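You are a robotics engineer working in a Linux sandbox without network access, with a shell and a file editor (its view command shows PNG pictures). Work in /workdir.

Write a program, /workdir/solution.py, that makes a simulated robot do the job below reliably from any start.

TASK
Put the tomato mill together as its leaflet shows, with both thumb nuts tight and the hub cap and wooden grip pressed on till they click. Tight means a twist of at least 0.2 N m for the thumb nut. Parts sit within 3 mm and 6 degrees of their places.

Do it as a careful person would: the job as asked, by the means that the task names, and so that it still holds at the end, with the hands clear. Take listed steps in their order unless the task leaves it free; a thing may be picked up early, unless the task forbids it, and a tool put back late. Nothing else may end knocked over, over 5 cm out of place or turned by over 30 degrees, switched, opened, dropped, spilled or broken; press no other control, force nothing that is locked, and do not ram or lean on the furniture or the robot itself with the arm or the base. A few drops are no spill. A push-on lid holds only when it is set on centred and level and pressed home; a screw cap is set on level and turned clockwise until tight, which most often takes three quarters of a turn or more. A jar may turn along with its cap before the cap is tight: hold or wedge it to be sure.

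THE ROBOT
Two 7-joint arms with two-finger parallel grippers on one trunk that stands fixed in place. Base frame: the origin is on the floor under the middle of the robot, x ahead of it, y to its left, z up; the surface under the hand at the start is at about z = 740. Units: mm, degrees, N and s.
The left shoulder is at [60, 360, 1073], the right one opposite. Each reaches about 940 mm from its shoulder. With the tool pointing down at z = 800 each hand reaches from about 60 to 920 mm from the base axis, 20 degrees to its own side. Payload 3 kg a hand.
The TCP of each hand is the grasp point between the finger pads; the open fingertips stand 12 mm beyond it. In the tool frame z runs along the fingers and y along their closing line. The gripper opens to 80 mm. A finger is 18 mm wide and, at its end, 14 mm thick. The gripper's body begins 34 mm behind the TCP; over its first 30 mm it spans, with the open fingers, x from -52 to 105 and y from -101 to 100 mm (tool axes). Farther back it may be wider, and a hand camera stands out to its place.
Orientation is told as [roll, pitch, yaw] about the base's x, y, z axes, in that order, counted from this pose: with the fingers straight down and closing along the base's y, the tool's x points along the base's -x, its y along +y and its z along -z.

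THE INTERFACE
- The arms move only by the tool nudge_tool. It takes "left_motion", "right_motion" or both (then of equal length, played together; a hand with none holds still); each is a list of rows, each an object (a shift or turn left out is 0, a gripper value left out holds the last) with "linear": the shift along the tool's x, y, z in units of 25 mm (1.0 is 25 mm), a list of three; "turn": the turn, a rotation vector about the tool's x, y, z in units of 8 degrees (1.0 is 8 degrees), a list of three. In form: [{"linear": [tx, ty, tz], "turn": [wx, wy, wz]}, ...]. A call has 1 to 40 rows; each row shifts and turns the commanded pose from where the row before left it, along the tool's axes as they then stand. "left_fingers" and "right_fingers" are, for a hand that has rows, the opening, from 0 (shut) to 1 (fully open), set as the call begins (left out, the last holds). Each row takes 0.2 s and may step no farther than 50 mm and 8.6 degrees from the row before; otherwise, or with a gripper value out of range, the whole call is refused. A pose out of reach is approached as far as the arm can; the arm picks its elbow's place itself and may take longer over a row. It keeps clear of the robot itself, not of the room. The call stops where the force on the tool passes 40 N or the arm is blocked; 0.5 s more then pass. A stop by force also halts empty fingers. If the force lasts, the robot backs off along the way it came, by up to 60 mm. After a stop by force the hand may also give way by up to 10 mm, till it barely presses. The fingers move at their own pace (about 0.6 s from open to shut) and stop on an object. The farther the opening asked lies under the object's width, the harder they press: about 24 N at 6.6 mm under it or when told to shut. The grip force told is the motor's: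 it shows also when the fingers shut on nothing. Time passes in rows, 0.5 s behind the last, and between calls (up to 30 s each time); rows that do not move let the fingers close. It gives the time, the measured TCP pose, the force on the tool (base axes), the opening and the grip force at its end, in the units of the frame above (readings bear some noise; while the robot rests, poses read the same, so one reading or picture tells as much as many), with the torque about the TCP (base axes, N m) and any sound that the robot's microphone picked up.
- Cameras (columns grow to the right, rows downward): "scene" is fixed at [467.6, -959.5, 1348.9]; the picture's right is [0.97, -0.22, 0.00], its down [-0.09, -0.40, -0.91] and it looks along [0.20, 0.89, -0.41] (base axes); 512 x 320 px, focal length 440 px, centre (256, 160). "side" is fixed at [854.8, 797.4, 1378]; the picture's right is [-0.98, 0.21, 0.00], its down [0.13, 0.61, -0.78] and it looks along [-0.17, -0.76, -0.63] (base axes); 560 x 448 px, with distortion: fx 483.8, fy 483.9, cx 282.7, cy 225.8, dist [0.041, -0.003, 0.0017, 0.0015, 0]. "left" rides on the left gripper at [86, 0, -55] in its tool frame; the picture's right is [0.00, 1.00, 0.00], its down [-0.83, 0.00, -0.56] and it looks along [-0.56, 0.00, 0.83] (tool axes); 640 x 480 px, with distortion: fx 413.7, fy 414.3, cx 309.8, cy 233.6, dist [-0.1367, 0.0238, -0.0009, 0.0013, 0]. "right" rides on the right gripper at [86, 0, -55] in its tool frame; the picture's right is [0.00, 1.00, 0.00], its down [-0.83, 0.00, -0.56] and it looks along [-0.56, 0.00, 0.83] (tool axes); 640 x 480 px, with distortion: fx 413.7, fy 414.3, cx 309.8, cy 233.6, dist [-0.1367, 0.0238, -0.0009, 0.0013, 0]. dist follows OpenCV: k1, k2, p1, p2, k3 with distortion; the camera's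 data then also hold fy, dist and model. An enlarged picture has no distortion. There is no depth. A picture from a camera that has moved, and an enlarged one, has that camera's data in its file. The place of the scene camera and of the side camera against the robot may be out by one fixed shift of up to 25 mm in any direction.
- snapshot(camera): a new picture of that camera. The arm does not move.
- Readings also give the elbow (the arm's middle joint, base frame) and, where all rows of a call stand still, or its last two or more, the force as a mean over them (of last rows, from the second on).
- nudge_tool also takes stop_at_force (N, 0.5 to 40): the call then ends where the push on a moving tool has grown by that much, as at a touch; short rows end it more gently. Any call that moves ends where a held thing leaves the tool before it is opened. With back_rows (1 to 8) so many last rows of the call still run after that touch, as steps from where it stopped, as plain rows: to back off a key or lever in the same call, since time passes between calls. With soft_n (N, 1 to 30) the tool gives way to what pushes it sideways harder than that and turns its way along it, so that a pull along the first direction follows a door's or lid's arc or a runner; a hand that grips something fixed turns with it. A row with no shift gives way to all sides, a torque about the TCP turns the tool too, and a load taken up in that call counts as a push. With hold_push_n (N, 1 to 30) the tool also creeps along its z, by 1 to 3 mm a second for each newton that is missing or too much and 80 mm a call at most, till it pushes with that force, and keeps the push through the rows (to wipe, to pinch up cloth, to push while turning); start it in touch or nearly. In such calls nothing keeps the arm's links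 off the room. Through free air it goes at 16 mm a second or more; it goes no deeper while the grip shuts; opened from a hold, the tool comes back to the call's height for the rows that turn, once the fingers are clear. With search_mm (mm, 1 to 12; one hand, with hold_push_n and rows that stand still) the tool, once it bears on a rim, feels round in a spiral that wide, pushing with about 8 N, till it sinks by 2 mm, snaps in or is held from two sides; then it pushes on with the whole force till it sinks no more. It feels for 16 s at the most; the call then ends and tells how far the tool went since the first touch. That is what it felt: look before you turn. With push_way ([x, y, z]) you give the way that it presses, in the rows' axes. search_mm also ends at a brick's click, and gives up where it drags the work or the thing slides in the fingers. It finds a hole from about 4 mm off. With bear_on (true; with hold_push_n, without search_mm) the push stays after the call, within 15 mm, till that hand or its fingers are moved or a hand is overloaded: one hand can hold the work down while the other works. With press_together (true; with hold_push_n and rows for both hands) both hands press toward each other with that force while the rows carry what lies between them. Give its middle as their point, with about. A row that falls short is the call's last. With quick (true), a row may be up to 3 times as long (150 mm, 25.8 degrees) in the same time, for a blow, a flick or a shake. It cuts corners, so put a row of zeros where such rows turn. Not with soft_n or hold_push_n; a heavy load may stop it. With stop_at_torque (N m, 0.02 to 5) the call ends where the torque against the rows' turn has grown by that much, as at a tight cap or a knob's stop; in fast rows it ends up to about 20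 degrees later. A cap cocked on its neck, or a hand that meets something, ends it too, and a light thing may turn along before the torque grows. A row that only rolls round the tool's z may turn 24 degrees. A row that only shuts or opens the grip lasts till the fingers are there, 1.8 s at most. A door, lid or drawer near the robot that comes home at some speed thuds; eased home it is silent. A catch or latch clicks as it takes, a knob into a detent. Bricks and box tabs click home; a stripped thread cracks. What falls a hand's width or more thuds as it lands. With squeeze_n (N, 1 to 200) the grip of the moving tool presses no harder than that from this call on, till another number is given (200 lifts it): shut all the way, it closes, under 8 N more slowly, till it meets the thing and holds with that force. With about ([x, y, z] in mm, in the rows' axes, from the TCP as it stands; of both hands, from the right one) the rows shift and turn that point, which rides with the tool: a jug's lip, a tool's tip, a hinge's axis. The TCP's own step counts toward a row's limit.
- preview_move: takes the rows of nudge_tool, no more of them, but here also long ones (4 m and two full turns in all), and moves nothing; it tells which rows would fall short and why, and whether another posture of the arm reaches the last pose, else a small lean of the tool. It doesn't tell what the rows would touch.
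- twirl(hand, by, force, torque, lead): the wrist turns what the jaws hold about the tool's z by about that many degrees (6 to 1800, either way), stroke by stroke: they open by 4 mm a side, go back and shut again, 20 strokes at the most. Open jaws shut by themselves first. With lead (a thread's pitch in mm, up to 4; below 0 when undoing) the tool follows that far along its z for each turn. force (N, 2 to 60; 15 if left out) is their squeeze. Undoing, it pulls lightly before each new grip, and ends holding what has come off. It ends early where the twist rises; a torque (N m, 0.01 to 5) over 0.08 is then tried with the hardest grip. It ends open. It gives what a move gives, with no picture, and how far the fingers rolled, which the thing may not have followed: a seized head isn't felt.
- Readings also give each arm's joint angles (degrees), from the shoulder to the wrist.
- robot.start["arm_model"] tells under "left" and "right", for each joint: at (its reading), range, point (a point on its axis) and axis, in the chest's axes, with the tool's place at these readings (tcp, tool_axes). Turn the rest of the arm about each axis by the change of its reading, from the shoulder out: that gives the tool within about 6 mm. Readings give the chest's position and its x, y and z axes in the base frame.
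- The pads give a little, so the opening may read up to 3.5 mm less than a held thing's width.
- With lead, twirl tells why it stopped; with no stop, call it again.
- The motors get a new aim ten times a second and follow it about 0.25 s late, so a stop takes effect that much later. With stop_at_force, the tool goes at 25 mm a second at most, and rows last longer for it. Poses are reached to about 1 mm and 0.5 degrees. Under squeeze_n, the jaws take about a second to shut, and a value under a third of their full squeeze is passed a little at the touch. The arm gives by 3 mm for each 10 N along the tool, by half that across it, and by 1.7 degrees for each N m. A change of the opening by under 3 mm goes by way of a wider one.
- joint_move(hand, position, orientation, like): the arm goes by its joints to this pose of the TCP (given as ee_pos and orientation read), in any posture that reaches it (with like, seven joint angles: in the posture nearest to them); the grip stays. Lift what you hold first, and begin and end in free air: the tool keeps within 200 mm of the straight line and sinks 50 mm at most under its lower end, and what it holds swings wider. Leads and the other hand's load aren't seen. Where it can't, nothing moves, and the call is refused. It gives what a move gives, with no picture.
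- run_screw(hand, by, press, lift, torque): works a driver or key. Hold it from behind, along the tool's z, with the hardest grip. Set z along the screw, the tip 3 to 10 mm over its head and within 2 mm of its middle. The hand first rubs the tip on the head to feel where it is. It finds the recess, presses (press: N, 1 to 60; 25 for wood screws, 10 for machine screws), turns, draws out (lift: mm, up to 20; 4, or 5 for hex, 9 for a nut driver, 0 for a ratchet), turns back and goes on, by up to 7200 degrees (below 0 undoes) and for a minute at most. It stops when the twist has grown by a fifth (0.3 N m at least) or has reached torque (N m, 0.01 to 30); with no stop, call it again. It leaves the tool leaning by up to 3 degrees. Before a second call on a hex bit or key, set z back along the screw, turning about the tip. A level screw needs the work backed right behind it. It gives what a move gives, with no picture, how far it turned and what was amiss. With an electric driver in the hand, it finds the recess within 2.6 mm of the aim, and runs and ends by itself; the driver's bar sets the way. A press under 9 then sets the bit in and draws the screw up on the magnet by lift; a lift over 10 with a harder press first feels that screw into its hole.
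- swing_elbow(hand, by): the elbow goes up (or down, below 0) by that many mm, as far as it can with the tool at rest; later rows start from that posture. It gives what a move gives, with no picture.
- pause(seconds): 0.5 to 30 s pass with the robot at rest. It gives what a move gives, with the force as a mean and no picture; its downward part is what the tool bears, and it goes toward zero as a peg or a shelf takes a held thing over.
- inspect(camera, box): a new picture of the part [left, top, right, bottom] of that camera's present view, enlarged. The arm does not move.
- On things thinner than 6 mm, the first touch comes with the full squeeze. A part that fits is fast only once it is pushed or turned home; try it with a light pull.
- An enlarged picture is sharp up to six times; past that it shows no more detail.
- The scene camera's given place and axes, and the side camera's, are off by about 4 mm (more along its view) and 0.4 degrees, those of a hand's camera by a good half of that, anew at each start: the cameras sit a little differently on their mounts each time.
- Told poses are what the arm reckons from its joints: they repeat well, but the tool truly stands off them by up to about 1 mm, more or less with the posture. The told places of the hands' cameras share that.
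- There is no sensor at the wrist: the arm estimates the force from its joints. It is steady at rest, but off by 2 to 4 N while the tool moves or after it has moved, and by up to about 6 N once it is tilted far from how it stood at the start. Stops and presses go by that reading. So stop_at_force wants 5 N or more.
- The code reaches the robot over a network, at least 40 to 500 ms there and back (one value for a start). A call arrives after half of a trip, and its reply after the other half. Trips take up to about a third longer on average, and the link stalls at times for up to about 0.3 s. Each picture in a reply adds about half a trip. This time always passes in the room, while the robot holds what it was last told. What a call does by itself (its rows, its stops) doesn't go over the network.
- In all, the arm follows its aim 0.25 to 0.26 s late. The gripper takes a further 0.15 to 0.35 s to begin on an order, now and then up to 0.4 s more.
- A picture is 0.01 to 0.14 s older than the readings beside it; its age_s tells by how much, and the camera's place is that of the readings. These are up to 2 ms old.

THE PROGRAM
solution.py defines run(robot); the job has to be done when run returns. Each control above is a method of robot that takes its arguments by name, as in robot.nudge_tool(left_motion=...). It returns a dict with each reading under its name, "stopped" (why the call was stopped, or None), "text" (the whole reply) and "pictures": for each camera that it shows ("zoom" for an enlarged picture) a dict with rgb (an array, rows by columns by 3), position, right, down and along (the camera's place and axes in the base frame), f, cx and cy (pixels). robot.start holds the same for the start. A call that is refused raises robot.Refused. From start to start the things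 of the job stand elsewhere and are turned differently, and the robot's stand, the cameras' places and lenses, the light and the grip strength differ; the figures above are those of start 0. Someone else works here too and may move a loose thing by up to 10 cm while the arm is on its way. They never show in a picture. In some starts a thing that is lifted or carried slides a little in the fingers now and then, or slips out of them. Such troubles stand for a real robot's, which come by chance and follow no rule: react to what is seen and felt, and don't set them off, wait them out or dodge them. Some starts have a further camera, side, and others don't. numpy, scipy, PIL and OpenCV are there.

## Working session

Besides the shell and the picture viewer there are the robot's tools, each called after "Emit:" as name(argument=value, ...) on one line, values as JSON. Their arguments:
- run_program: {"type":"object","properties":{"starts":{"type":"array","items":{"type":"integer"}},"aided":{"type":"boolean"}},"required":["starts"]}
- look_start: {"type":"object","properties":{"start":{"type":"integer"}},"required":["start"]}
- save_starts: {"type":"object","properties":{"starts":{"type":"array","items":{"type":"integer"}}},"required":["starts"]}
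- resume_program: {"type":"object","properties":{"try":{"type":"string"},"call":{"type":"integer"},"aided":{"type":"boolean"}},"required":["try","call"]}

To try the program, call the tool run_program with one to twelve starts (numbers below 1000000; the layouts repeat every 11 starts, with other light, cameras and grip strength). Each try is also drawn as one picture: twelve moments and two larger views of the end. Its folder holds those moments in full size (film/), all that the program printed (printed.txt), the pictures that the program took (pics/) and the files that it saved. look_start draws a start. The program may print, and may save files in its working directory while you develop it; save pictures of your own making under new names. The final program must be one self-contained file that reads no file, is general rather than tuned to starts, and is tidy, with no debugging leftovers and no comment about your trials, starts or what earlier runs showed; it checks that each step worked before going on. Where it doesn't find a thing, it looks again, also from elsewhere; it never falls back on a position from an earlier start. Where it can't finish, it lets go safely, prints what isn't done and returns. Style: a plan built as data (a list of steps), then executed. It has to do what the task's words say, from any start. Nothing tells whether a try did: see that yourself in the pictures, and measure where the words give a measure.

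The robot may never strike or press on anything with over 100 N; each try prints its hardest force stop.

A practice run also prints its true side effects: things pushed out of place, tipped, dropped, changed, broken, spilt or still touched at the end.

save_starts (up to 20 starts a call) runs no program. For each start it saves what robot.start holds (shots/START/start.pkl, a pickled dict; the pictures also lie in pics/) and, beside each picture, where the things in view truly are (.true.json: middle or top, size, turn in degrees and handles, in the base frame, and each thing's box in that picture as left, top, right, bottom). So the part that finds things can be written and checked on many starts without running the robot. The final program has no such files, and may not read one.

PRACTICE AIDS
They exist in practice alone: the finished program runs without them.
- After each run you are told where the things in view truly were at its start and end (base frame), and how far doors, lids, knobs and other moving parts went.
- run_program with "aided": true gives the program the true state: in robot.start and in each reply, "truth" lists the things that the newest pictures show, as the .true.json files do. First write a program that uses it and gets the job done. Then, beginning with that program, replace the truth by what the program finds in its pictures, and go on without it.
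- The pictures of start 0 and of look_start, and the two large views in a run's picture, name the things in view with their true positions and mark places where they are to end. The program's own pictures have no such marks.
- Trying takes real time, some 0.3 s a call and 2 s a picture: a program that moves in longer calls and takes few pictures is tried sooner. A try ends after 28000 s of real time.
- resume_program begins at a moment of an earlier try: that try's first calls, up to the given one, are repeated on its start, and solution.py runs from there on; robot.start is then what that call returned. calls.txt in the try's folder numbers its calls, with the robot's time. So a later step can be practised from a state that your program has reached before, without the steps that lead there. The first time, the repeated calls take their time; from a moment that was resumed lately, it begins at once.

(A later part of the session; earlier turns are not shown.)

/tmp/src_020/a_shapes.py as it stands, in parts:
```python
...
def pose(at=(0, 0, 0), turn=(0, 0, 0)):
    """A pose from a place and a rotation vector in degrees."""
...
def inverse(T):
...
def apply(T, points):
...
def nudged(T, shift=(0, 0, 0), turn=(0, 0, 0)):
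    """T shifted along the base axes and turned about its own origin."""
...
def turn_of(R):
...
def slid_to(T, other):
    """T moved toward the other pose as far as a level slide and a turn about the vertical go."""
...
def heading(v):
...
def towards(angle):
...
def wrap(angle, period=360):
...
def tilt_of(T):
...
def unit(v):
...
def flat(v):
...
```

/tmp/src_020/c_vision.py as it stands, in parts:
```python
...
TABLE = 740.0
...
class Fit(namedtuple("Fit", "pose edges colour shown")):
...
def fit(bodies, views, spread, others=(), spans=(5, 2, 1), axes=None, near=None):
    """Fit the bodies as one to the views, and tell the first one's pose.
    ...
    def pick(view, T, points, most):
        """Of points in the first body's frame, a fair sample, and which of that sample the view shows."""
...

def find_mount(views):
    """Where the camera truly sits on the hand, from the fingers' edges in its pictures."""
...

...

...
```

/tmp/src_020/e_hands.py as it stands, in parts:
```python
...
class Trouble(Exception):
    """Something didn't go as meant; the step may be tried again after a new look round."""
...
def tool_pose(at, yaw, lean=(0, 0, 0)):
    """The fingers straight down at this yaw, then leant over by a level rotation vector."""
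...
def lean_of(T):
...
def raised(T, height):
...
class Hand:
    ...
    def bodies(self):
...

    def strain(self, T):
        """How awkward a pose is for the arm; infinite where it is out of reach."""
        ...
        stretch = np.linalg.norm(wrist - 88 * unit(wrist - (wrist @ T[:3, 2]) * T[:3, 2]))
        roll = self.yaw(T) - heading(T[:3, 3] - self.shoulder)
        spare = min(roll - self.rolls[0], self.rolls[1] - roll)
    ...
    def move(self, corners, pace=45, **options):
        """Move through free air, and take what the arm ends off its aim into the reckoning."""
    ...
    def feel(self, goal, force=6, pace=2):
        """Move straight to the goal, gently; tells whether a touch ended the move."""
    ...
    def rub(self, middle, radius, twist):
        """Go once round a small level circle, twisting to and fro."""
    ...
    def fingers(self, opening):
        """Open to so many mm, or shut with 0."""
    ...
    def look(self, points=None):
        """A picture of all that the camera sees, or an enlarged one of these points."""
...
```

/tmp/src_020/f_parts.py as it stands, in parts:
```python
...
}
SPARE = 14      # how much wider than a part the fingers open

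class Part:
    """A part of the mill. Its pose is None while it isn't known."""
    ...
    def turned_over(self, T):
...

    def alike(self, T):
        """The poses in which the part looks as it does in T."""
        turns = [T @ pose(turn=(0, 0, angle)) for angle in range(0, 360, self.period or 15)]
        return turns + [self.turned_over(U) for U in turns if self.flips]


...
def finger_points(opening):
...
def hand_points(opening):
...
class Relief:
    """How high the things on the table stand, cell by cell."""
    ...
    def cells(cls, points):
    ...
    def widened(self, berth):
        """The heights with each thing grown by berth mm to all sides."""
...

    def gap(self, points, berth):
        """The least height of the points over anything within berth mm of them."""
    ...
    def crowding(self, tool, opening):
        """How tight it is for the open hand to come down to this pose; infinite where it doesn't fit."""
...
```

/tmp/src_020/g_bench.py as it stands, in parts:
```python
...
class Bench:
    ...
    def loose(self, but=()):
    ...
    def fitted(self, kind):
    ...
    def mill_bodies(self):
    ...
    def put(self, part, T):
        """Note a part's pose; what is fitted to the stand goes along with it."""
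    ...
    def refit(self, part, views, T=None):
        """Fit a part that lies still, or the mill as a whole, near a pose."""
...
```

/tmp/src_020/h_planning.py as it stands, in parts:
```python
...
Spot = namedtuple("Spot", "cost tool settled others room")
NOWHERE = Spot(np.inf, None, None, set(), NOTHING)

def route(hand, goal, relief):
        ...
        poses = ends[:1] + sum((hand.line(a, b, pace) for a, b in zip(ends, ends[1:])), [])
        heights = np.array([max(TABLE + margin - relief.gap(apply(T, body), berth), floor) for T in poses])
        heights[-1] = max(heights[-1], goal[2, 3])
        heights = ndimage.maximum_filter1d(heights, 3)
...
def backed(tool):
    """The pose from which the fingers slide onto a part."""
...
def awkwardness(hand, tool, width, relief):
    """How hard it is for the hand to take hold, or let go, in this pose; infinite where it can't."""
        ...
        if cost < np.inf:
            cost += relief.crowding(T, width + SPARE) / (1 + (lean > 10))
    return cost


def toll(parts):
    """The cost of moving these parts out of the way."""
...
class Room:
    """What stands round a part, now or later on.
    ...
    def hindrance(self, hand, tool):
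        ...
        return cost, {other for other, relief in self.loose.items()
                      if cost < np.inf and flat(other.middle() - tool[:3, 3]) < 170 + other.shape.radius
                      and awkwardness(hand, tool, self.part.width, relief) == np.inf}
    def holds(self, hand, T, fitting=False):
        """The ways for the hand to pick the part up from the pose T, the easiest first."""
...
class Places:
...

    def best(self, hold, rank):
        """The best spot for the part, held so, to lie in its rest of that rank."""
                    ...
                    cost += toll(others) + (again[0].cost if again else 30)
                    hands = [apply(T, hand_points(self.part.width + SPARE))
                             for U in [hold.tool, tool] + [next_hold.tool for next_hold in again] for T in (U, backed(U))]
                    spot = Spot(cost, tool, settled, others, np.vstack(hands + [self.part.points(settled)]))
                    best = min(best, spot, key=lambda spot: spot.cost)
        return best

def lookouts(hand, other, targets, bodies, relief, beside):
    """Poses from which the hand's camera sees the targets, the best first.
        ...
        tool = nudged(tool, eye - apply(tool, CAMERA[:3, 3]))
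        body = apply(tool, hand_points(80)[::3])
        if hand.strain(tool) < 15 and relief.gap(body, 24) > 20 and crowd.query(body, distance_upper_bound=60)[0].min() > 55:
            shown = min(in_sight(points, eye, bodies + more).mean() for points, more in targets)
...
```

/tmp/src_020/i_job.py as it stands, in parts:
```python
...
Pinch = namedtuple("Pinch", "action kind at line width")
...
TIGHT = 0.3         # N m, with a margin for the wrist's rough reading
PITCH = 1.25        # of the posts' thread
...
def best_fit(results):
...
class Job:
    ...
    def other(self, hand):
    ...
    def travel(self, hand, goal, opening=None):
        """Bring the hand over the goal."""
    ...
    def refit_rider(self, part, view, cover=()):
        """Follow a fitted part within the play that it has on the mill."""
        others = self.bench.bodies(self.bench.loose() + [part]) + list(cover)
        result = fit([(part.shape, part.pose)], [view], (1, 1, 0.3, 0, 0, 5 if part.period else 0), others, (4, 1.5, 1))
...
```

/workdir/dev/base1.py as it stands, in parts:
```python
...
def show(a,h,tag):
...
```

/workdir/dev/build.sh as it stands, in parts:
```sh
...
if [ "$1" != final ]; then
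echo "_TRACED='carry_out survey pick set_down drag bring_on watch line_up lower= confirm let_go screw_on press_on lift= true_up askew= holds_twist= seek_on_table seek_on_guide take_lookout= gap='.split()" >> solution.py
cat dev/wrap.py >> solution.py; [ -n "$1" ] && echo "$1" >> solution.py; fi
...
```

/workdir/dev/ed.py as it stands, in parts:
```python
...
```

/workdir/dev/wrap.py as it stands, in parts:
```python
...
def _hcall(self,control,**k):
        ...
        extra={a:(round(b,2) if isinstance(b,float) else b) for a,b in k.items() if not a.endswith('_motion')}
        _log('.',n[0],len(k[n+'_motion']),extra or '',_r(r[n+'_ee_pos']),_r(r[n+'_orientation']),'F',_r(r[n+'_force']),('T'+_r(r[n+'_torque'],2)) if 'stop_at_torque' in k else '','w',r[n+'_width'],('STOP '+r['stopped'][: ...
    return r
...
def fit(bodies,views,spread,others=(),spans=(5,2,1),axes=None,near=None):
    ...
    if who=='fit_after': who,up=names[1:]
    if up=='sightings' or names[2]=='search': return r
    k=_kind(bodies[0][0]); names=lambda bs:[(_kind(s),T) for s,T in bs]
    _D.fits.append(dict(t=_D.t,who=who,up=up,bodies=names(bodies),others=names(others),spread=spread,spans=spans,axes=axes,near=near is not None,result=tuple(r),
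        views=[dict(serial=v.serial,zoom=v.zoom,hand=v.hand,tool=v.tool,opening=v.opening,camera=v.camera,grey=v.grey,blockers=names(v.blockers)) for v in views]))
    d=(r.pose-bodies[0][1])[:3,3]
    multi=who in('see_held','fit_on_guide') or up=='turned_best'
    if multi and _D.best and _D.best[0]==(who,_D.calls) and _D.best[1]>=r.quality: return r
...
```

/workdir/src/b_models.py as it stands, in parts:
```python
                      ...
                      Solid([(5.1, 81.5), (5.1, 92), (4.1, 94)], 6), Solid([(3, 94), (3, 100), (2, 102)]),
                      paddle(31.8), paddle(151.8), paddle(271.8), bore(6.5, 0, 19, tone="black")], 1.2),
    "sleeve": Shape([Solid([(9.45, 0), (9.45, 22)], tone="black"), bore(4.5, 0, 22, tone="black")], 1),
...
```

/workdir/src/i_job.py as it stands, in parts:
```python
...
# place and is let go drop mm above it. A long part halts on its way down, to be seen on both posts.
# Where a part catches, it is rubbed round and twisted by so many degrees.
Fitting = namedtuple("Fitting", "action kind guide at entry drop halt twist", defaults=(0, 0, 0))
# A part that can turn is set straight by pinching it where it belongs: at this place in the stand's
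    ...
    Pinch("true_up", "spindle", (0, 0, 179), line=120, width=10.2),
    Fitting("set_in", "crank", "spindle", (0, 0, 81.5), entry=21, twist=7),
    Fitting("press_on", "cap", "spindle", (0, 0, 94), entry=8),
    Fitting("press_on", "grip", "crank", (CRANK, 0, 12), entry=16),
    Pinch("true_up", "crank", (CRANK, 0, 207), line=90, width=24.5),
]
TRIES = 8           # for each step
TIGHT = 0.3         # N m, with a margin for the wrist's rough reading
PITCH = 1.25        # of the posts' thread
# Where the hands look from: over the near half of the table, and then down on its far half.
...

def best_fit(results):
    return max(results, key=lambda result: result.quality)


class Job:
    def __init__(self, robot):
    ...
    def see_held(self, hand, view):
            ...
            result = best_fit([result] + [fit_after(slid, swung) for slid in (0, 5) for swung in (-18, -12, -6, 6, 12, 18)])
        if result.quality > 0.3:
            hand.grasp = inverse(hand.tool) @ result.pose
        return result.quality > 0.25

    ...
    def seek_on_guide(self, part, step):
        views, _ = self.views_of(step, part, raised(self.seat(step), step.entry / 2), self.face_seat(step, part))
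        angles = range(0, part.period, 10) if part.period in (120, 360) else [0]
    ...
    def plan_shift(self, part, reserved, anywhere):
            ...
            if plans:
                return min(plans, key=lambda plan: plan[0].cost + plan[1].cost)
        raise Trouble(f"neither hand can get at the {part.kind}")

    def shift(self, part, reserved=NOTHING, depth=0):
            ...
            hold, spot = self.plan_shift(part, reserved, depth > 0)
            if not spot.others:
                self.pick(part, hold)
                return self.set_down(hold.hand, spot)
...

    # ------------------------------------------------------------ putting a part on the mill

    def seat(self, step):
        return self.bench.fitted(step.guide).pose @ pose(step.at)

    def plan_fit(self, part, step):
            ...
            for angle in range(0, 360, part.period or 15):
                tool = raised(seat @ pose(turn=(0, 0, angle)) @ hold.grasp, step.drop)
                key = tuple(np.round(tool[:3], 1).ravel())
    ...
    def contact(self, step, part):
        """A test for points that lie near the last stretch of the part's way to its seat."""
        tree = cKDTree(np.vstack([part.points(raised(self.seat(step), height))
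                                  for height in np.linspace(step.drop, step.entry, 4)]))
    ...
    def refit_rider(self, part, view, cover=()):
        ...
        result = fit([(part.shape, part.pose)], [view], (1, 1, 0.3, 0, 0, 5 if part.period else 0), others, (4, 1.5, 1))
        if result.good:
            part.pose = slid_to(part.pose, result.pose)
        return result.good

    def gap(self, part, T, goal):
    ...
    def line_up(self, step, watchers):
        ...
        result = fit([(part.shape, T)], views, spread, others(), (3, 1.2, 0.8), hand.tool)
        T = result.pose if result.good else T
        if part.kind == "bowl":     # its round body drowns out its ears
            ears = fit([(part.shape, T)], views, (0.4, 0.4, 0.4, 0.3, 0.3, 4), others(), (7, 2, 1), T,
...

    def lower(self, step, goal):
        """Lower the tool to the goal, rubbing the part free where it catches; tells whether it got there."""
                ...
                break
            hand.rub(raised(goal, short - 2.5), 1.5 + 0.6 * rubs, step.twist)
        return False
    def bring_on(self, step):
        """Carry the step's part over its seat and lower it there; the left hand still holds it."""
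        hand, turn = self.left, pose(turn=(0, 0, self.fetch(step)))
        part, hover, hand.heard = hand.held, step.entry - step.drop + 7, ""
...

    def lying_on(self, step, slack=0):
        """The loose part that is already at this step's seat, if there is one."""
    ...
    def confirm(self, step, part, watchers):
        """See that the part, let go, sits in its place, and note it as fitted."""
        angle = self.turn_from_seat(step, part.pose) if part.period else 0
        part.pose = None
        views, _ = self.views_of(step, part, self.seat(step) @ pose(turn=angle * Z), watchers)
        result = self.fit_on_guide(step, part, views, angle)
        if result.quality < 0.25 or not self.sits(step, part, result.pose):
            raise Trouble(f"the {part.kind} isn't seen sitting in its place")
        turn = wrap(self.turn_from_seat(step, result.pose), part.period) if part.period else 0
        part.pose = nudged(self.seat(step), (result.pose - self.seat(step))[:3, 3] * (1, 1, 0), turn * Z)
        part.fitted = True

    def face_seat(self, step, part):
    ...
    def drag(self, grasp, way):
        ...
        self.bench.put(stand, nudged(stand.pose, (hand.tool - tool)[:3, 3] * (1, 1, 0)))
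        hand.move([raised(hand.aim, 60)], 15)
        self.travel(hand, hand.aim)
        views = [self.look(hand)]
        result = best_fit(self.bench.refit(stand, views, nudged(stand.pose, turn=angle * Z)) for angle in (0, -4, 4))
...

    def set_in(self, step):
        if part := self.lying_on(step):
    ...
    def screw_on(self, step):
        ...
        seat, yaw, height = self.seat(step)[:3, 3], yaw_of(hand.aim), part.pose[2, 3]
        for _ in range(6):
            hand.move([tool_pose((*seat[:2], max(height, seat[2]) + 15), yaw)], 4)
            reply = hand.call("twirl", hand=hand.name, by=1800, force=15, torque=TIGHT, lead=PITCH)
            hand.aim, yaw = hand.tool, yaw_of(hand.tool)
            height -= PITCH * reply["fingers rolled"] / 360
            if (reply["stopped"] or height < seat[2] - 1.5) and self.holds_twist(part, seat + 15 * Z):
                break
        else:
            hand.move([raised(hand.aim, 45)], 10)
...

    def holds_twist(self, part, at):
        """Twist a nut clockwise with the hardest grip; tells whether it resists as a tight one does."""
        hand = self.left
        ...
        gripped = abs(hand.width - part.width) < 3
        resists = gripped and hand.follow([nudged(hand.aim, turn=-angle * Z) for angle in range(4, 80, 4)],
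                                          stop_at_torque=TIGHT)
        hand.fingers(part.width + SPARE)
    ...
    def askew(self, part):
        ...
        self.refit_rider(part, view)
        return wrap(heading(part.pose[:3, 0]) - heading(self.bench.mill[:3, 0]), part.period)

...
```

```bash
cd /workdir; export OMP_NUM_THREADS=1 OPENBLAS_NUM_THREADS=1; cat > /tmp/e2.py <<'EOF'
exec(open('/workdir/dev/ed.py').read())
sub('b_models.py','paddle(31.8), paddle(151.8), paddle(271.8)','paddle(30.5), paddle(150.5), paddle(270.5)')
s=open('/workdir/src/b_models.py').read()
open('/workdir/src/b_models.py','w').write(s+'''# The underside of a ball as thick as the forearm.
BALL = np.array([apply(pose(turn=slope * towards(angle)), -54 * Z)
                 for slope, step in ((0, 360), (28, 60), (60, 30)) for angle in range(0, 360, step)])
''')
# ---- hands
between('e_hands.py','    def strain(self, T):','        roll = self.yaw(T)','''    def reach(self, T):
        """The way from the shoulder to the wrist's middle joint in this pose."""
        flange = T[:3, 3] - 210 * T[:3, 2] - self.shoulder
        return flange - 88 * unit(flange - (flange @ T[:3, 2]) * T[:3, 2])

    def forearm(self, T):
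        """Points on the underside of the wrist and the forearm in this pose."""
        reach = self.reach(T)
        across, back = unit(np.cross(T[:3, 2], reach)), 0.42 * Z - 0.9 * unit(reach * (1, 1, 0))
        middles = np.array([(-50, 0), (0, 0), (50, 0), *itertools.product((-25, 25), (50, 100, 150))]) @ [across, back]
        return (self.shoulder + reach + middles[:, None] + BALL).reshape(-1, 3)

    def strain(self, T):
        """How awkward a pose is for the arm; infinite where it is out of reach."""
        stretch = np.linalg.norm(self.reach(T))
''')
# ---- parts
sub('f_parts.py','''SPARE = 14 ''','''CORES = {"bowl": 65, "crank": 16}       # the radius of a round body that tells nothing of a part's turn
SPARE = 14 ''')
sub('f_parts.py','''    def alike(self, T):
        """The poses in which the part looks as it does in T."""
        turns = [T @ pose(turn=(0, 0, angle)) for angle in range(0, 360, self.period or 15)]
        return turns + [self.turned_over(U) for U in turns if self.flips]
''','''    def fit_turn(self, T, views, others):
        """The pose T turned about the part's axis as its ears or its arm show."""
        if self.kind not in CORES:
            return T
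        result = best_fit(fit([(self.shape, T @ pose(turn=angle * Z))], views, (0.4, 0.4, 0.4, 0.3, 0.7, 3), others,
                              (3, 1.2, 0.8), T, lambda points: np.hypot(*(points - T[:3, 3]).T[:2]) > CORES[self.kind])
                          for angle in (0, -5, 5, -10, 10))
        return result.pose if result.good else T
''')
sub('i_job.py','''def best_fit(results):
    return max(results, key=lambda result: result.quality)


''','')
sub('c_vision.py','''def find_mount(views):''','''def best_fit(results):
    return max(results, key=lambda result: result.quality)


def find_mount(views):''')
# ---- planning
sub('h_planning.py','''        heights = np.array([max(TABLE + margin - relief.gap(apply(T, body), berth), floor) for T in poses])
''','''        gaps = np.array([relief.gap(np.vstack([apply(T, body), hand.forearm(T)]), berth) for T in poses])
        heights = np.maximum(TABLE + margin - gaps, floor)
''')
sub('h_planning.py','''            cost += relief.crowding(T, width + SPARE) / (1 + (lean > 10))
    return cost
''','''            cost += relief.crowding(T, width + SPARE) / (1 + (lean > 10))
    headroom = relief.gap(hand.forearm(tool), 14) if cost < np.inf else 0
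    return cost + 30 * (headroom < 25) if headroom > 8 else np.inf
''')
sub('h_planning.py','flat(other.middle() - tool[:3, 3]) < 170 + other.shape.radius','flat(other.middle() - tool[:3, 3]) < 170 + 4 * other.shape.radius')
sub('h_planning.py','''                    hands = [apply(T, hand_points(self.part.width + SPARE))
                             for U in [hold.tool, tool] + [next_hold.tool for next_hold in again] for T in (U, backed(U))]
                    spot = Spot(cost, tool, settled, others, np.vstack(hands + [self.part.points(settled)]))
''','''                    needs = [self.needs(hand, hold.tool), self.needs(hand, tool), self.part.points(settled)]
                    needs += [self.needs(self.left, next_hold.tool) for next_hold in again]
                    spot = Spot(cost, tool, settled, others, np.vstack(needs))
''')
sub('h_planning.py','''    def best(self, hold, rank):''','''    def needs(self, hand, tool):
        """The space that the arm takes up to grasp the part in this pose, as points."""
        body = hand_points(self.part.width + SPARE)
        return np.vstack([apply(tool, body), apply(backed(tool), body), hand.forearm(tool) - 14 * Z])

    def best(self, hold, rank):''')
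sub('h_planning.py','''        body = apply(tool, hand_points(80)[::3])
''','''        body = np.vstack([apply(tool, hand_points(80)[::3]), hand.forearm(tool)])
''')
sub('h_planning.py','''def lookouts(''','''def pushers(hand, part, way):
    """Poses in which the hand's shut fingers stand just behind the part, to push it that way."""
    middle, outward = part.middle() * (1, 1, 0), unit((part.middle() - hand.shoulder) * (1, 1, 0))
    points = part.points() - middle
    rear = (points @ way)[(points[:, 2] < TABLE + 14) & (np.abs(points @ np.cross(Z, way)) < 14)].min(initial=0)
    for yaw, lean in itertools.product(range(0, 360, 90), (0 * Z, 26 * way, 26 * outward, 42 * outward)):
        tool = tool_pose((0, 0, 0), heading(way) + yaw, np.cross(lean, Z))
        tips = apply(tool, finger_points(0))
        tips = tips[tips[:, 2] < tips[:, 2].min() + 11]
        yield nudged(tool, middle + (rear - STANDOFF - (tips @ way).max()) * way + (TABLE + 3 - tips[:, 2].min()) * Z)


def pushes(bench, hands, part):
    """Ways to push a part out of a tight place, the best first."""
    room, relief, found = Room(bench, part, clearing=True), bench.relief(), []
    touching = lambda shift, berth: np.mean(room.relief.widened(berth)[Relief.cells(part.points() + shift)] > TABLE)
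    for angle in heading(part.pose[:3, 0]) + np.arange(0, 360, 30):
        way = towards(angle)
        starts = [(awkwardness(hand, tool, -SPARE, relief), hand, tool) for hand in hands for tool in pushers(hand, part, way)]
        for far in range(20, 81, 20):
            starts = [(cost, hand, tool) for cost, hand, tool in starts
                      if cost + awkwardness(hand, nudged(tool, (far + STANDOFF) * way), -SPARE, room.relief) < np.inf]
            inland = bench.inland[Relief.cells(part.points() + far * way)].min()
            if not starts or touching(far * way, 4) > touching(0, 4) or inland < 10:
                break
            cost, hand, tool = min(starts, key=lambda start: start[0])
            after = min((hold.cost + toll(hold.others) for taker in hands
                         for hold in room.holds(taker, nudged(part.pose, far * way))), default=600)
            found.append(Push(cost + after + 0.3 * far + 100 * touching(far * way, 24), hand, tool, far * way))
    return sorted(found, key=lambda push: push.cost)


def lookouts(''')
sub('h_planning.py','''NOWHERE = ''','''Push = namedtuple("Push", "cost hand tool shift")
STANDOFF = 7            # how far behind a part the fingers come down to push it
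NOWHERE = ''')
# ---- job
J='i_job.py'
sub(J,'''# Where a part catches, it is rubbed round and twisted by so many degrees.
Fitting = namedtuple("Fitting", "action kind guide at entry drop halt twist", defaults=(0, 0, 0))''','''# Where a part catches, it is rubbed round and twisted by so many degrees. Let go, it may droop in its play.
Fitting = namedtuple("Fitting", "action kind guide at entry drop halt twist droop", defaults=(0, 0, 0, 0))''')
sub(J,'''entry=21, twist=7),
    Fitting("press_on", "cap", "spindle", (0, 0, 94), entry=8),
    Fitting("press_on", "grip", "crank", (CRANK, 0, 12), entry=16),
    Pinch("true_up", "crank", (CRANK, 0, 207), line=90, width=24.5),
''','''entry=21, twist=7, droop=4.5),
    Fitting("press_on", "grip", "crank", (CRANK, 0, 12), entry=16),
    Pinch("true_up", "crank", (CRANK, 0, 206), line=90, width=24.5),
    Fitting("press_on", "cap", "spindle", (0, 0, 94), entry=8),     # last, since it levels the crank
''')
sub(J,'''TIGHT = 0.3         # N m, with a margin for the wrist's rough reading
''','''TIGHT = 0.2         # N m
''')
sub(J,'''        if result.quality > 0.3:
            hand.grasp = inverse(hand.tool) @ result.pose
''','''        if result.quality > 0.3:
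            hand.grasp = inverse(hand.tool) @ part.fit_turn(result.pose, [view], self.bench.bodies([part]))
''')
sub(J,'raised(self.seat(step), step.entry / 2)','self.seat(step, height=step.entry / 2)')
sub(J,'''                return min(plans, key=lambda plan: plan[0].cost + plan[1].cost)
        raise Trouble(f"neither hand can get at the {part.kind}")
''','''                return min(plans, key=lambda plan: plan[0].cost + plan[1].cost)
        return None, NOWHERE
''')
sub(J,'''            if not spot.others:
                self.pick(part, hold)''','''            if hold is None:
                return self.push(part)
            if not spot.others:
                self.pick(part, hold)''')
sub(J,'''    # ------------------------------------------------------------ putting a part on the mill

    def seat(self, step):
        return self.bench.fitted(step.guide).pose @ pose(step.at)
''','''    def push(self, part):
        """Push a part that neither hand can grasp out of its tight place."""
        push = next((push for push in pushes(self.bench, self.hands, part)[:8] if self.gets_there(push.hand, push.tool)), None)
        if push is None:
            raise Trouble(f"neither hand can get at the {part.kind}")
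        hand, grasp = push.hand, inverse(part.pose) @ push.tool
        self.park(self.other(hand))
        self.travel(hand, push.tool, 80)
        self.look_round(hand)
        hand.fingers(0)
        tool = part.pose @ grasp
        hand.move([raised(tool, 45), raised(tool, 22)], 25)
        if not hand.feel(tool, 8, 3):
            hand.feel(nudged(tool, push.shift + STANDOFF * unit(push.shift)), 12, 4)
            moved = (hand.tool - tool)[:3, 3] * (1, 1, 0)
            part.pose = nudged(part.pose, unit(moved) * max(flat(moved) - STANDOFF, 0))
            hand.move([nudged(hand.aim, -4 * unit(moved))], 4)
        self.find_again(hand, part)

    def find_again(self, hand, part):
        """Lift the hand off a thing that it has slid over the table, and see where that now stands."""
        hand.move([raised(hand.aim, 60)], 15)
        self.travel(hand, hand.aim, 80)
        views = [self.look(hand)]
        result = best_fit(self.bench.refit(part, views, nudged(part.pose, turn=angle * Z)) for angle in (0, -4, 4))
        if not result.good:
            part.pose = None
            raise Trouble(f"the {part.kind} can't be seen where it was slid to")
        self.bench.put(part, result.pose)

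    # ------------------------------------------------------------ putting a part on the mill

    def seat(self, step, angle=0, height=0):
        """The pose of the step's part at its seat or so high over it, turned by this angle from the stand."""
        guide = self.bench.fitted(step.guide).pose
        square = nudged(guide @ pose(step.at), turn=(heading(self.bench.mill[:3, 0]) - heading(guide[:3, 0])) * Z)
        return square @ pose(height * Z, angle * Z)

    def settled(self, step, angle):
        """The pose that the part comes to rest in at its seat."""
        return self.seat(step, angle, 0.2 * step.droop) @ pose(turn=step.droop * Y)
''')
sub(J,'tool = raised(seat @ pose(turn=(0, 0, angle)) @ hold.grasp, step.drop)','tool = seat @ pose(step.drop * Z, angle * Z) @ hold.grasp')
sub(J,'part.points(raised(self.seat(step), height))','part.points(self.seat(step, height=height))')
sub(J,'''        if result.good:
            part.pose = slid_to(part.pose, result.pose)
        return result.good
''','''        if result.good:
            part.pose = slid_to(part.pose, part.fit_turn(result.pose, [view], others))
''')
between(J,'''        T = result.pose if result.good else T
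        if part.kind == "bowl"''','    def lower(','''        return inverse(hand.tool) @ part.fit_turn(result.pose if result.good else T, views, others())

''')
sub(J,'hand.rub(raised(goal, short - 2.5), 1.5','hand.rub(nudged(goal, (short - 2.5) * self.seat(step)[:3, 2]), 1.5')
between(J,'        hand, turn = self.left, pose(turn=(0, 0, self.fetch(step)))','    def lying_on(','''        hand, angle = self.left, self.fetch(step)
        part, hover, hand.heard = hand.held, step.entry - step.drop + 7, ""
        goal = lambda height=0: self.seat(step, angle, step.drop + height)
        over = goal(hover + 6) @ inverse(hand.grasp)
        self.travel(hand, over)
        hand.move([over], 12)
        watchers, size = self.watch(step, part) if part.shape.radius > 55 else [hand], part.shape.radius
        for attempt in range(6):
            grip = inverse(self.line_up(step, watchers))
            above, beside = self.gap(part, hand.tool @ inverse(grip), goal())
            if -4 < above < (4.5 if step.action == "press_on" else 2 + 0.02 * size) and beside < 2.7 + 0.02 * size:
                return watchers
            tool = goal() @ grip
            if attempt == 5 or np.linalg.norm(lean_of(tool) - lean_of(over)) > 12 or hand.strain(tool) == np.inf:
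                break
            height = hover if attempt == 3 else min(above + 3, hover)
            if attempt:
                hand.feel(raised(hand.aim, max(tool[2, 3] + height - hand.aim[2, 3], 1)), 12)
                hand.aim = hand.tool
            hand.move([goal(height) @ grip], 4)
            if attempt == 0:
                hand.move([goal(height - 3) @ grip], 2)
            halt = step.halt if height > step.halt + 7 else 0
            if not self.lower(step, goal(halt) @ grip) and len(watchers) == 1:
                watchers = self.watch(step, part)
            if "snap" in hand.heard:
                return watchers
        raise Trouble(f"the {part.kind} doesn't go home")

    def fit_on_guide(self, step, part, views, angle):
        """The best fit of the part, so turned, at its seat or caught anywhere above it."""
        spread, others = (1.5, 1.5, 2, 1.5, 1.5, 4 if part.period else 0), self.bench.mill_bodies()
        results = [fit([(part.shape, raised(self.settled(step, angle), height))], views, spread, others, (3.5, 1.2, 0.8))
                   for height in range(0, step.entry + 5, 5)]
        result = max(results, key=lambda result: result.quality + 0.08 * (result is results[0]))
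        return result._replace(pose=part.fit_turn(result.pose, views, others))

    def sits(self, step, part, T, slack=0):
        """Whether the part, in the pose T, is at the step's seat or at most slack mm above."""
        T = part.turned_over(T) if part.flips and T[2, 2] < 0 else T
        above, beside = self.gap(part, T, self.settled(step, self.turn_on_mill(T)))
        slack += 6 if part.kind == "spring" else 2.6 + 0.02 * part.shape.radius       # a spring's coils look alike
        return -4 < above < slack and beside < 3.5

    def turn_on_mill(self, T):
        return heading(T[:3, 0]) - heading(self.bench.mill[:3, 0])

''')
sub(J,'''        angle = self.turn_from_seat(step, part.pose) if part.period else 0
        part.pose = None
        views, _ = self.views_of(step, part, self.seat(step) @ pose(turn=angle * Z), watchers)
''','''        turns = part.period and not step.halt       # what sits on both posts can't turn
        angle, part.pose = self.turn_on_mill(part.pose) if turns else 0, None
        views, _ = self.views_of(step, part, self.seat(step, angle), watchers)
''')
sub(J,'''        turn = wrap(self.turn_from_seat(step, result.pose), part.period) if part.period else 0
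        part.pose = nudged(self.seat(step), (result.pose - self.seat(step))[:3, 3] * (1, 1, 0), turn * Z)
        part.fitted = True
''','''        T = self.settled(step, wrap(self.turn_on_mill(result.pose), part.period) if turns else 0)
        part.pose, part.fitted = nudged(T, (result.pose - T)[:3, 3] * (1, 1, 0)), True
''')
between(J,'''        hand.move([raised(hand.aim, 60)], 15)
        self.travel(hand, hand.aim)
''','    def set_in(','''        self.find_again(hand, stand)

''')
sub(J,'''        for _ in range(6):
            hand.move([tool_pose((*seat[:2]''','''        for _ in range(7):
            hand.move([tool_pose((*seat[:2]''')
sub(J,'force=15, torque=TIGHT, lead=PITCH','force=25, torque=TIGHT + 0.15, lead=PITCH')
sub(J,'''            if (reply["stopped"] or height < seat[2] - 1.5) and self.holds_twist(part, seat + 15 * Z):
                break
''','''            if reply["stopped"] or height < seat[2] - 1.5:
                self.twist(part, seat + 15 * Z, TIGHT + 0.35)       # as tight as the pads can make it
                if self.twist(part, seat + 15 * Z, TIGHT):
                    break
''')
sub(J,'''    def holds_twist(self, part, at):
        """Twist a nut clockwise with the hardest grip; tells whether it resists as a tight one does."""''','''    def twist(self, part, at, torque):
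        """Twist a nut clockwise with the hardest grip; tells whether it resists with this torque."""''')
sub(J,'''range(4, 80, 4)],
                                          stop_at_torque=TIGHT)''','''range(4, 68, 4)],
                                          stop_at_torque=torque)''')
sub(J,'return wrap(heading(part.pose[:3, 0]) - heading(self.bench.mill[:3, 0]), part.period)','return wrap(self.turn_on_mill(part.pose), part.period)')
EOF
python3 /tmp/e2.py; grep -n "alike\|turn_from_seat\|holds_twist" src/*; sed -i 's/holds_twist=/twist= push/' dev/build.sh
python3 - <<'EOF'
s=open('/workdir/dev/wrap.py').read()
s=s.replace("'w',r[n+'_width'],('STOP '","'w',r[n+'_width'],('J'+_r(r[n+'_joint angles'],0)+' E'+_r(r[n+'_elbow'],0)) if r['stopped'] and 'blocked' in r['stopped'] else '',('STOP '")
s=s.replace("    if up=='sightings' or names[2]=='search': return r","    if up=='sightings' or names[2]=='search': return r\n    if who=='fit_turn':\n        _D.turns=getattr(_D,'turns',[])+[r]\n        if len(_D.turns)==5:\n            b=best_fit(_D.turns); _D.turns=[]; _log('turn',up,_kind(bodies[0][0]),'e%.2f c%.2f s%.2f'%b[1:],'y%.1f t%.1f'%(heading(b.pose[:3,0]),tilt_of(b.pose)),_true(_kind(bodies[0][0]),b.pose[:3,3]))\n        return r")
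open('/workdir/dev/wrap.py','w').write(s)
EOF
sh dev/mk.sh x 0 1 2 3 4 5 6 7 8 9 10 11
```

```text
src/f_parts.py:7:# alike; rests: the directions in its own frame that may point up when it lies on the table, the right one first.
src/i_job.py:485:        slack += 6 if part.kind == "spring" else 2.6 + 0.02 * part.shape.radius       # a spring's coils look alike
== 0: moves 7: bridge-l spindle-r grip-r nut-l sieve-r spring-r nut-r 
crank: the crank isn't seen sitting in its place
   !! hand left hits crank 3.6 [770. 135. 921.]
crank: the fingers closed to 14 mm on the crank
   !! hand left hits crank 3.5 [770. 135. 921.]
crank: the fingers closed to 14 mm on the crank
   !! hand left hits crank 3.5 [770. 135. 921.]
crank: the fingers closed to 14 mm on the crank
   !! hand left hits crank 3.6 [770. 135. 921.]
crank: the fingers closed to 14 mm on the crank
   !! hand left hits crank 3.6 [770. 135. 921.]
crank: the fingers closed to 14 mm on the crank
   !! hand left hits crank 3.8 [770. 135. 921.]
crank: the fingers closed to 14 mm on the crank
   !! hand left hits crank 3.7 [770. 135. 921.]
== 1: moves 5: bridge-l sleeve-l spindle-r sieve-r spring-r 
crank: the crank isn't seen sitting in its place
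   !! hand left hits crank 3.6 [758. 126. 921.]
crank: the fingers closed to 14 mm on the crank
   !! hand left hits crank 3.6 [758. 126. 921.]
crank: the fingers closed to 14 mm on the crank
   !! hand left hits crank 3.7 [758. 126. 921.]
crank: the fingers closed to 14 mm on the crank
crank: the crank isn't seen sitting in its place
   !! hand left hits crank 3.7 [758. 126. 921.]
crank: the fingers closed to 14 mm on the crank
   !! hand left hits crank 3.5 [758. 127. 921.]
crank: the fingers closed to 14 mm on the crank
crank: the crank isn't seen sitting in its place
Not done: crank, grip, crank, cap
== 2: moves 5: bridge-l spindle-r grip-r sieve-r spring-r 
crank: the crank isn't seen sitting in its place
   !! hand left hits crank 3.5 [764. 114. 921.]
crank: the fingers closed to 14 mm on the crank
   !! hand left hits crank 3.7 [764. 113. 921.]
crank: the fingers closed to 14 mm on the crank
   !! hand left hits crank 3.8 [764. 114. 921.]
crank: the fingers closed to 14 mm on the crank
   !! hand left hits crank 3.8 [764. 114. 921.]
crank: the fingers closed to 14 mm on the crank
   !! hand left hits crank 3.5 [764. 114. 921.]
crank: the fingers closed to 14 mm on the crank
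   !! hand left hits crank 3.5 [764. 114. 921.]
crank: the fingers closed to 14 mm on the crank
   !! hand left hits crank 3.6 [764. 114. 921.]
== 3: moves 7: bridge-l sieve-r spindle-r sleeve-l sleeve-l spring-r nut-r 
crank: the crank isn't seen sitting in its place
   !! hand left hits crank 3.6 [765. 125. 921.]
crank: the fingers closed to 14 mm on the crank
   !! hand left hits crank 3.7 [765. 125. 921.]
crank: the fingers closed to 14 mm on the crank
   !! hand left hits crank 3.7 [765. 125. 921.]
crank: the fingers closed to 14 mm on the crank
   !! hand left hits crank 3.7 [765. 125. 921.]
crank: the fingers closed to 14 mm on the crank
   !! hand left hits crank 3.7 [765. 125. 921.]
crank: the fingers closed to 14 mm on the crank
   !! hand left hits crank 3.7 [766. 125. 921.]
crank: the fingers closed to 14 mm on the crank
   !! hand left hits crank 3.7 [765. 125. 921.]
== 4: moves 4: bridge-l sieve-r spindle-r spring-r 
crank: the crank isn't seen sitting in its place
   !! hand left hits crank 3.6 [782. 129. 921.]
crank: the fingers closed to 14 mm on the crank
   !! hand left hits crank 3.6 [782. 129. 921.]
crank: the fingers closed to 14 mm on the crank
   !! hand left hits crank 3.6 [782. 129. 921.]
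crank: the fingers closed to 14 mm on the crank
   !! hand left hits crank 3.7 [782. 128. 921.]
crank: the fingers closed to 14 mm on the crank
   !! hand left hits crank 3.6 [782. 129. 921.]
crank: the fingers closed to 14 mm on the crank
   !! hand left hits crank 3.5 [782. 128. 921.]
crank: the fingers closed to 14 mm on the crank
   !! hand left hits crank 3.8 [782. 128. 921.]
== 5: moves 6: bridge-l spindle-r nut-l sieve-r spindle-r spring-r 
crank: the crank isn't seen sitting in its place
   !! hand left hits crank 3.8 [762. 104. 921.]
crank: the fingers closed to 14 mm on the crank
   !! hand left hits crank 3.7 [762. 104. 921.]
crank: the fingers closed to 14 mm on the crank
   !! hand left hits crank 3.8 [762. 104. 921.]
crank: the fingers closed to 14 mm on the crank
   !! hand left hits crank 3.7 [762. 104. 921.]
crank: the fingers closed to 14 mm on the crank
   !! hand left hits crank 3.9 [762. 104. 921.]
crank: the fingers closed to 14 mm on the crank
   !! hand left hits crank 3.8 [762. 104. 921.]
crank: the fingers closed to 14 mm on the crank
   !! hand left hits crank 3.7 [762. 104. 921.]
== 6: moves 4: bridge-l sieve-r spindle-r spring-r 
crank: the crank isn't seen sitting in its place
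   !! hand left hits crank 3.7 [782. 125. 921.]
crank: the fingers closed to 14 mm on the crank
   !! hand left hits crank 3.7 [781. 125. 921.]
crank: the fingers closed to 14 mm on the crank
   !! hand left hits crank 3.6 [782. 125. 921.]
crank: the fingers closed to 14 mm on the crank
   !! hand left hits crank 3.6 [782. 125. 921.]
crank: the fingers closed to 14 mm on the crank
   !! hand left hits crank 3.8 [782. 125. 921.]
crank: the fingers closed to 14 mm on the crank
   !! hand left hits crank 3.7 [782. 125. 921.]
crank: the fingers closed to 14 mm on the crank
   !! hand left hits crank 3.6 [782. 124. 921.]
== 7: moves 4: bridge-l spindle-r sieve-r spring-r 
crank: the crank isn't seen sitting in its place
   !! hand left hits crank 3.7 [757. 121. 921.]
crank: the fingers closed to 14 mm on the crank
   !! hand left hits crank 3.7 [757. 121. 921.]
crank: the fingers closed to 14 mm on the crank
   !! hand left hits crank 3.7 [757. 121. 921.]
crank: the fingers closed to 14 mm on the crank
   !! hand left hits crank 3.7 [757. 121. 921.]
crank: the fingers closed to 14 mm on the crank
   !! hand left hits crank 3.8 [757. 121. 921.]
crank: the fingers closed to 14 mm on the crank
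   !! hand left hits crank 3.8 [757. 121. 921.]
crank: the fingers closed to 14 mm on the crank
   !! hand left hits crank 3.6 [757. 121. 921.]
== 8: moves 5: bridge-l spindle-r sieve-r spindle-r spring-r 
crank: the crank isn't seen sitting in its place
   !! hand left hits crank 3.6 [777. 125. 921.]
crank: the fingers closed to 14 mm on the crank
   !! hand left hits crank 3.6 [776. 125. 921.]
crank: the fingers closed to 14 mm on the crank
   !! hand left hits crank 3.6 [777. 125. 921.]
crank: the fingers closed to 14 mm on the crank
   !! hand left hits crank 3.7 [776. 125. 921.]
crank: the fingers closed to 14 mm on the crank
   !! hand left hits crank 3.8 [776. 125. 921.]
crank: the fingers closed to 14 mm on the crank
   !! hand left hits crank 3.7 [777. 125. 921.]
crank: the fingers closed to 14 mm on the crank
   !! hand left hits crank 3.7 [777. 125. 921.]
== 9: moves 4: bridge-l sieve-r spindle-r spring-r 
crank: the crank isn't seen sitting in its place
   !! hand left hits crank 3.8 [769. 114. 921.]
crank: the fingers closed to 14 mm on the crank
   !! hand left hits crank 3.7 [769. 114. 921.]
crank: the fingers closed to 14 mm on the crank
   !! hand left hits crank 3.7 [769. 114. 921.]
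crank: the fingers closed to 14 mm on the crank
   !! hand left hits crank 3.8 [769. 114. 921.]
crank: the fingers closed to 14 mm on the crank
   !! hand left hits crank 3.6 [769. 114. 921.]
crank: the fingers closed to 14 mm on the crank
crank: the crank isn't seen sitting in its place
   !! hand left hits crank 3.7 [769. 114. 921.]
crank: the fingers closed to 14 mm on the crank
== 10: moves 6: bridge-l sleeve-l sieve-r spindle-r sleeve-r spring-r 
crank: the crank isn't seen sitting in its place
   !! hand left hits crank 3.5 [754. 117. 921.]
crank: the fingers closed to 14 mm on the crank
   !! hand left hits crank 3.7 [755. 116. 921.]
crank: the fingers closed to 14 mm on the crank
   !! hand left hits crank 3.6 [754. 117. 921.]
crank: the fingers closed to 14 mm on the crank
   !! hand left hits crank 3.6 [754. 117. 921.]
crank: the fingers closed to 14 mm on the crank
   !! hand left hits crank 3.6 [754. 116. 921.]
crank: the fingers closed to 14 mm on the crank
   !! hand left hits crank 3.7 [754. 117. 921.]
crank: the fingers closed to 14 mm on the crank
   !! hand left hits crank 3.8 [754. 116. 921.]
== 11: moves 0: 
numpy/_core/fromnumeric.py:3860: RuntimeWarning: Mean o
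  return _methods._mean(a, axis=axis, dtype=dtype,
numpy/_core/_methods.py:144: RuntimeWarning: invalid va
  ret = ret.dtype.type(ret / rcount)
Traceback (most recent call last):
  File "/workdir/dev/mock.py", line 10, in <module>
    vs=sviews(S); b=Bench(); b.search([Sweep(vs,*AREA,c) for c in(1.5,3)]); b.read_table(vs); pickle.dump((b.inland,b.clutter,b.table),open(cache,'wb'
                                                                            ~~~~~~~~~~~~^^^^
  File "src", line 1076, in read_table
ValueError: need at least one array to concatenate
```

```bash
cd /workdir; export OMP_NUM_THREADS=1 OPENBLAS_NUM_THREADS=1; rm -f dev/cache_11.pkl; cat > dev/v18.py <<'EOF'
exec(open('/workdir/dev/rt.py').read())
P=Part('crank')
for s in (9,12,10,4):
    r=f'020_start{s}'; F=fits_of(r); TR=truths_of(r); n=0
    for i,f in enumerate(F):
        if f['who'] in('fit_on_guide','refit_rider') and f['bodies'][0][0]=='crank' and not f['near'] and i in TR and n<4:
            n+=1
            views=[view_of(r,d) for d in f['views']]; T=f['result'][0]; sh=SH['crank']; others=bodies_of(f['others'])
            T=P.fit_turn(T,views,others); T=pose((*T[:2,3],905.5),(0,0,heading(T[:3,0])))
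            out=[]
            for d in (0,2.25,4.5):
                U=T@pose((0,0,.2*d))@pose(turn=d*Y)
                a=fit([(sh,U)],views,(1,1,0.5,0.5,0.5,2),others,(3,1.2,.8))
                b=fit([(sh,U)],views,(1,1,0.5,1,3,2),others,(3,1.2,.8),U)
                out.append('%.1f: e%.2f t%.1f | e%.2f t%.1f'%(d,a.edges,-np.degrees(a.pose[2,0]),b.edges,-np.degrees(b.pose[2,0])))
            print(s,i,f['who'][:6],'true',TR[i][2],'   '.join(out))
EOF
python3 dev/v18.py
```

```text
9 490 fit_on true 1 0.0: e0.80 t0.2 | e0.81 t0.5   2.2: e0.78 t1.8 | e0.81 t0.9   4.5: e0.70 t4.3 | e0.81 t1.2
9 541 refit_ true 2 0.0: e0.70 t0.0 | e0.71 t0.1   2.2: e0.69 t2.0 | e0.71 t0.9   4.5: e0.63 t4.3 | e0.71 t1.5
9 548 refit_ true 5 0.0: e0.65 t0.1 | e0.70 t2.8   2.2: e0.68 t2.5 | e0.71 t3.3   4.5: e0.70 t4.3 | e0.71 t3.8
9 557 refit_ true 5 0.0: e0.66 t0.1 | e0.70 t2.1   2.2: e0.69 t2.3 | e0.71 t3.2   4.5: e0.69 t4.3 | e0.71 t3.6
12 659 fit_on true 5 0.0: e0.62 t0.1 | e0.83 t3.7   2.2: e0.73 t2.7 | e0.83 t3.9   4.5: e0.82 t4.3 | e0.82 t4.2
12 706 refit_ true 2 0.0: e0.69 t0.4 | e0.69 t1.3   2.2: e0.67 t2.1 | e0.68 t1.7   4.5: e0.57 t4.3 | e0.68 t2.1
12 713 refit_ true 5 0.0: e0.53 t0.3 | e0.65 t4.5   2.2: e0.63 t2.5 | e0.66 t3.9   4.5: e0.62 t4.6 | e0.63 t5.4
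12 722 refit_ true 5 0.0: e0.57 t0.1 | e0.70 t3.5   2.2: e0.66 t2.7 | e0.70 t3.9   4.5: e0.62 t4.7 | e0.70 t4.3
10 488 fit_on true 5 0.0: e0.60 t0.1 | e0.83 t3.7   2.2: e0.75 t2.6 | e0.83 t4.0   4.5: e0.83 t4.4 | e0.83 t4.3
10 534 refit_ true 2 0.0: e0.70 t0.3 | e0.71 t0.9   2.2: e0.69 t2.1 | e0.70 t1.4   4.5: e0.62 t4.2 | e0.70 t1.8
10 541 refit_ true 4 0.0: e0.63 t0.2 | e0.71 t2.3   2.2: e0.72 t2.3 | e0.72 t2.6   4.5: e0.71 t4.4 | e0.67 t4.6
10 548 refit_ true 2 0.0: e0.69 t0.3 | e0.70 t2.3   2.2: e0.69 t2.3 | e0.70 t2.7   4.5: e0.69 t4.3 | e0.69 t3.0
4 498 fit_on true 5 0.0: e0.63 t0.1 | e0.81 t3.8   2.2: e0.73 t2.4 | e0.82 t4.1   4.5: e0.81 t4.4 | e0.81 t4.4
4 543 refit_ true 2 0.0: e0.72 t-0.0 | e0.73 t-0.1   2.2: e0.70 t2.0 | e0.73 t0.6   4.5: e0.64 t4.4 | e0.74 t1.0
4 547 refit_ true 2 0.0: e0.78 t0.2 | e0.80 t1.2   2.2: e0.79 t2.2 | e0.80 t1.8   4.5: e0.75 t4.2 | e0.79 t2.1
4 555 refit_ true 2 0.0: e0.67 t0.0 | e0.67 t-0.1   2.2: e0.66 t2.2 | e0.67 t0.9   4.5: e0.65 t4.5 | e0.66 t2.9
```

```bash
cd /workdir; export OMP_NUM_THREADS=1 OPENBLAS_NUM_THREADS=1; cat > /tmp/e3.py <<'EOF'
exec(open('/workdir/dev/ed.py').read())
J='i_job.py'
sub(J,''' Let go, it may droop in its play.
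Fitting = namedtuple("Fitting", "action kind guide at entry drop halt twist droop", defaults=(0, 0, 0, 0))''','''
Fitting = namedtuple("Fitting", "action kind guide at entry drop halt twist", defaults=(0, 0, 0))''')
sub(J,', twist=7, droop=4.5)',', twist=7)')
sub('f_parts.py','''SPARE = 14 ''','''DROOPS = {"crank": 3}                   # by about how many degrees a fitted part hangs down in its play
SPARE = 14 ''')
sub(J,'''        return self.seat(step, angle, 0.2 * step.droop) @ pose(turn=step.droop * Y)
''','''        droop = DROOPS.get(step.kind, 0)
        return self.seat(step, angle, 0.2 * droop) @ pose(turn=droop * Y)
''')
between(J,'''        others = self.bench.bodies(self.bench.loose() + [part]) + list(cover)''','    def gap(','''        others, droop = self.bench.bodies(self.bench.loose() + [part]) + list(cover), DROOPS.get(part.kind, 0)
        spread = (1, 1, 0.3, 0, droop, 5 if part.period else 0)
        result = fit([(part.shape, part.pose)], [view], spread, others, (4, 1.5, 1), part.pose)
        T = part.fit_turn(result.pose, [view], others)
        result = fit([(part.shape, T)], [view], spread, others, (3, 1.2, 0.8), T) if part.kind in CORES else result
        if result.good:
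            pitch = turn_of(inverse(part.pose) @ result.pose) * Y * (droop > 0)
            part.pose = slid_to(part.pose, result.pose) @ pose(turn=pitch)

''')
EOF
python3 /tmp/e3.py; sh dev/mk.sh x 0 1 2 3 4 5 6 7 8 9 10 2>&1 | head -60
```

```text
== 0: moves 15: bridge-l spindle-r grip-r nut-l sieve-r spring-r nut-r 
   !! held grip hits crank 3.6 [771.  76. 945.]
   !! held grip hits crank 5.1 [771.  76. 944.]
   !! held grip hits nut 4.5 [771.  76. 944.]
   !! held grip hits crank 5.4 [771.  76. 942.]
   !! held grip hits nut 4.5 [771.  76. 942.]
   !! held grip hits crank 3.9 [771.  76. 941.]
   !! held grip hits nut 4.5 [771.  76. 941.]
   !! held grip hits crank 3.5 [771.  76. 939.]
   !! held grip hits nut 4.5 [771.  76. 939.]
   !! held grip hits crank 3.5 [771.  76. 938.]
   !! held grip hits nut 4.1 [771.  76. 938.]
   !! held grip hits crank 3.8 [771.  76. 936.]
   !! held grip hits nut 4.4 [771.  76. 936.]
   !! held grip hits crank 3.9 [771.  76. 935.]
== 1: moves 14: bridge-l sleeve-l spindle-r sieve-r spring-r grip-r 
   !! held grip hits crank 3.7 [765.  68. 945.]
   !! held grip hits crank 5.0 [765.  68. 944.]
   !! held grip hits nut 4.5 [765.  68. 944.]
   !! held grip hits crank 5.0 [765.  68. 942.]
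   !! held grip hits nut 4.5 [765.  68. 942.]
   !! held grip hits crank 3.8 [765.  68. 941.]
   !! held grip hits nut 4.5 [765.  68. 941.]
   !! held grip hits nut 4.5 [765.  68. 939.]
   !! held grip hits nut 3.7 [765.  68. 938.]
   !! held grip hits crank 4.1 [765.  68. 936.]
   !! held grip hits nut 4.1 [765.  68. 936.]
   !! held grip hits crank 4.1 [765.  68. 935.]
   !! held grip hits nut 4.1 [765.  68. 935.]
   !! held grip hits crank 4.1 [765.  68. 933.]
== 2: moves 13: bridge-l spindle-r grip-r sieve-r spring-r 
   !! held grip hits crank 3.8 [762.  55. 945.]
   !! held grip hits crank 5.3 [762.  55. 944.]
   !! held grip hits nut 3.7 [762.  55. 944.]
   !! hand left hits crank 0.8 [762.  55. 942.]
   !! held grip hits crank 5.3 [762.  55. 942.]
   !! held grip hits nut 3.7 [762.  55. 942.]
   !! hand left hits crank 0.8 [762.  55. 941.]
   !! held grip hits crank 3.9 [762.  55. 941.]
   !! held grip hits nut 3.7 [762.  55. 941.]
   !! hand left hits crank 0.8 [762.  55. 939.]
   !! held grip hits crank 5.4 [762.  55. 939.]
   !! held grip hits nut 3.8 [762.  55. 939.]
   !! hand left hits crank 0.8 [762.  55. 938.]
   !! held grip hits crank 5.1 [762.  55. 938.]
== 3: moves 16: bridge-l sieve-r spindle-r sleeve-l sleeve-l spring-r nut-r grip-r 
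   !! held grip hits crank 4.0 [767.  68. 945.]
   !! held grip hits crank 5.5 [767.  68. 944.]
   !! held grip hits nut 4.4 [767.  68. 944.]
   !! held grip hits crank 5.3 [767.  68. 942.]
   !! held grip hits nut 4.4 [767.  68. 942.]
   !! held grip hits crank 5.4 [767.  68. 941.]
   !! held grip hits nut 4.5 [767.  68. 941.]
   !! held grip hits crank 4.8 [767.  68. 939.]
   !! held grip hits nut 4.5 [767.  68. 939.]
   !! held grip hits crank 3.8 [767.  68. 938.]
   !! held grip hits nut 4.5 [767.  68. 938.]
   !! held grip hits crank 5.2 [767.  68. 936.]
   !! held grip hits nut 4.5 [767.  68. 936.]
   !! held grip hits crank 5.3 [767.  68. 935.]
```

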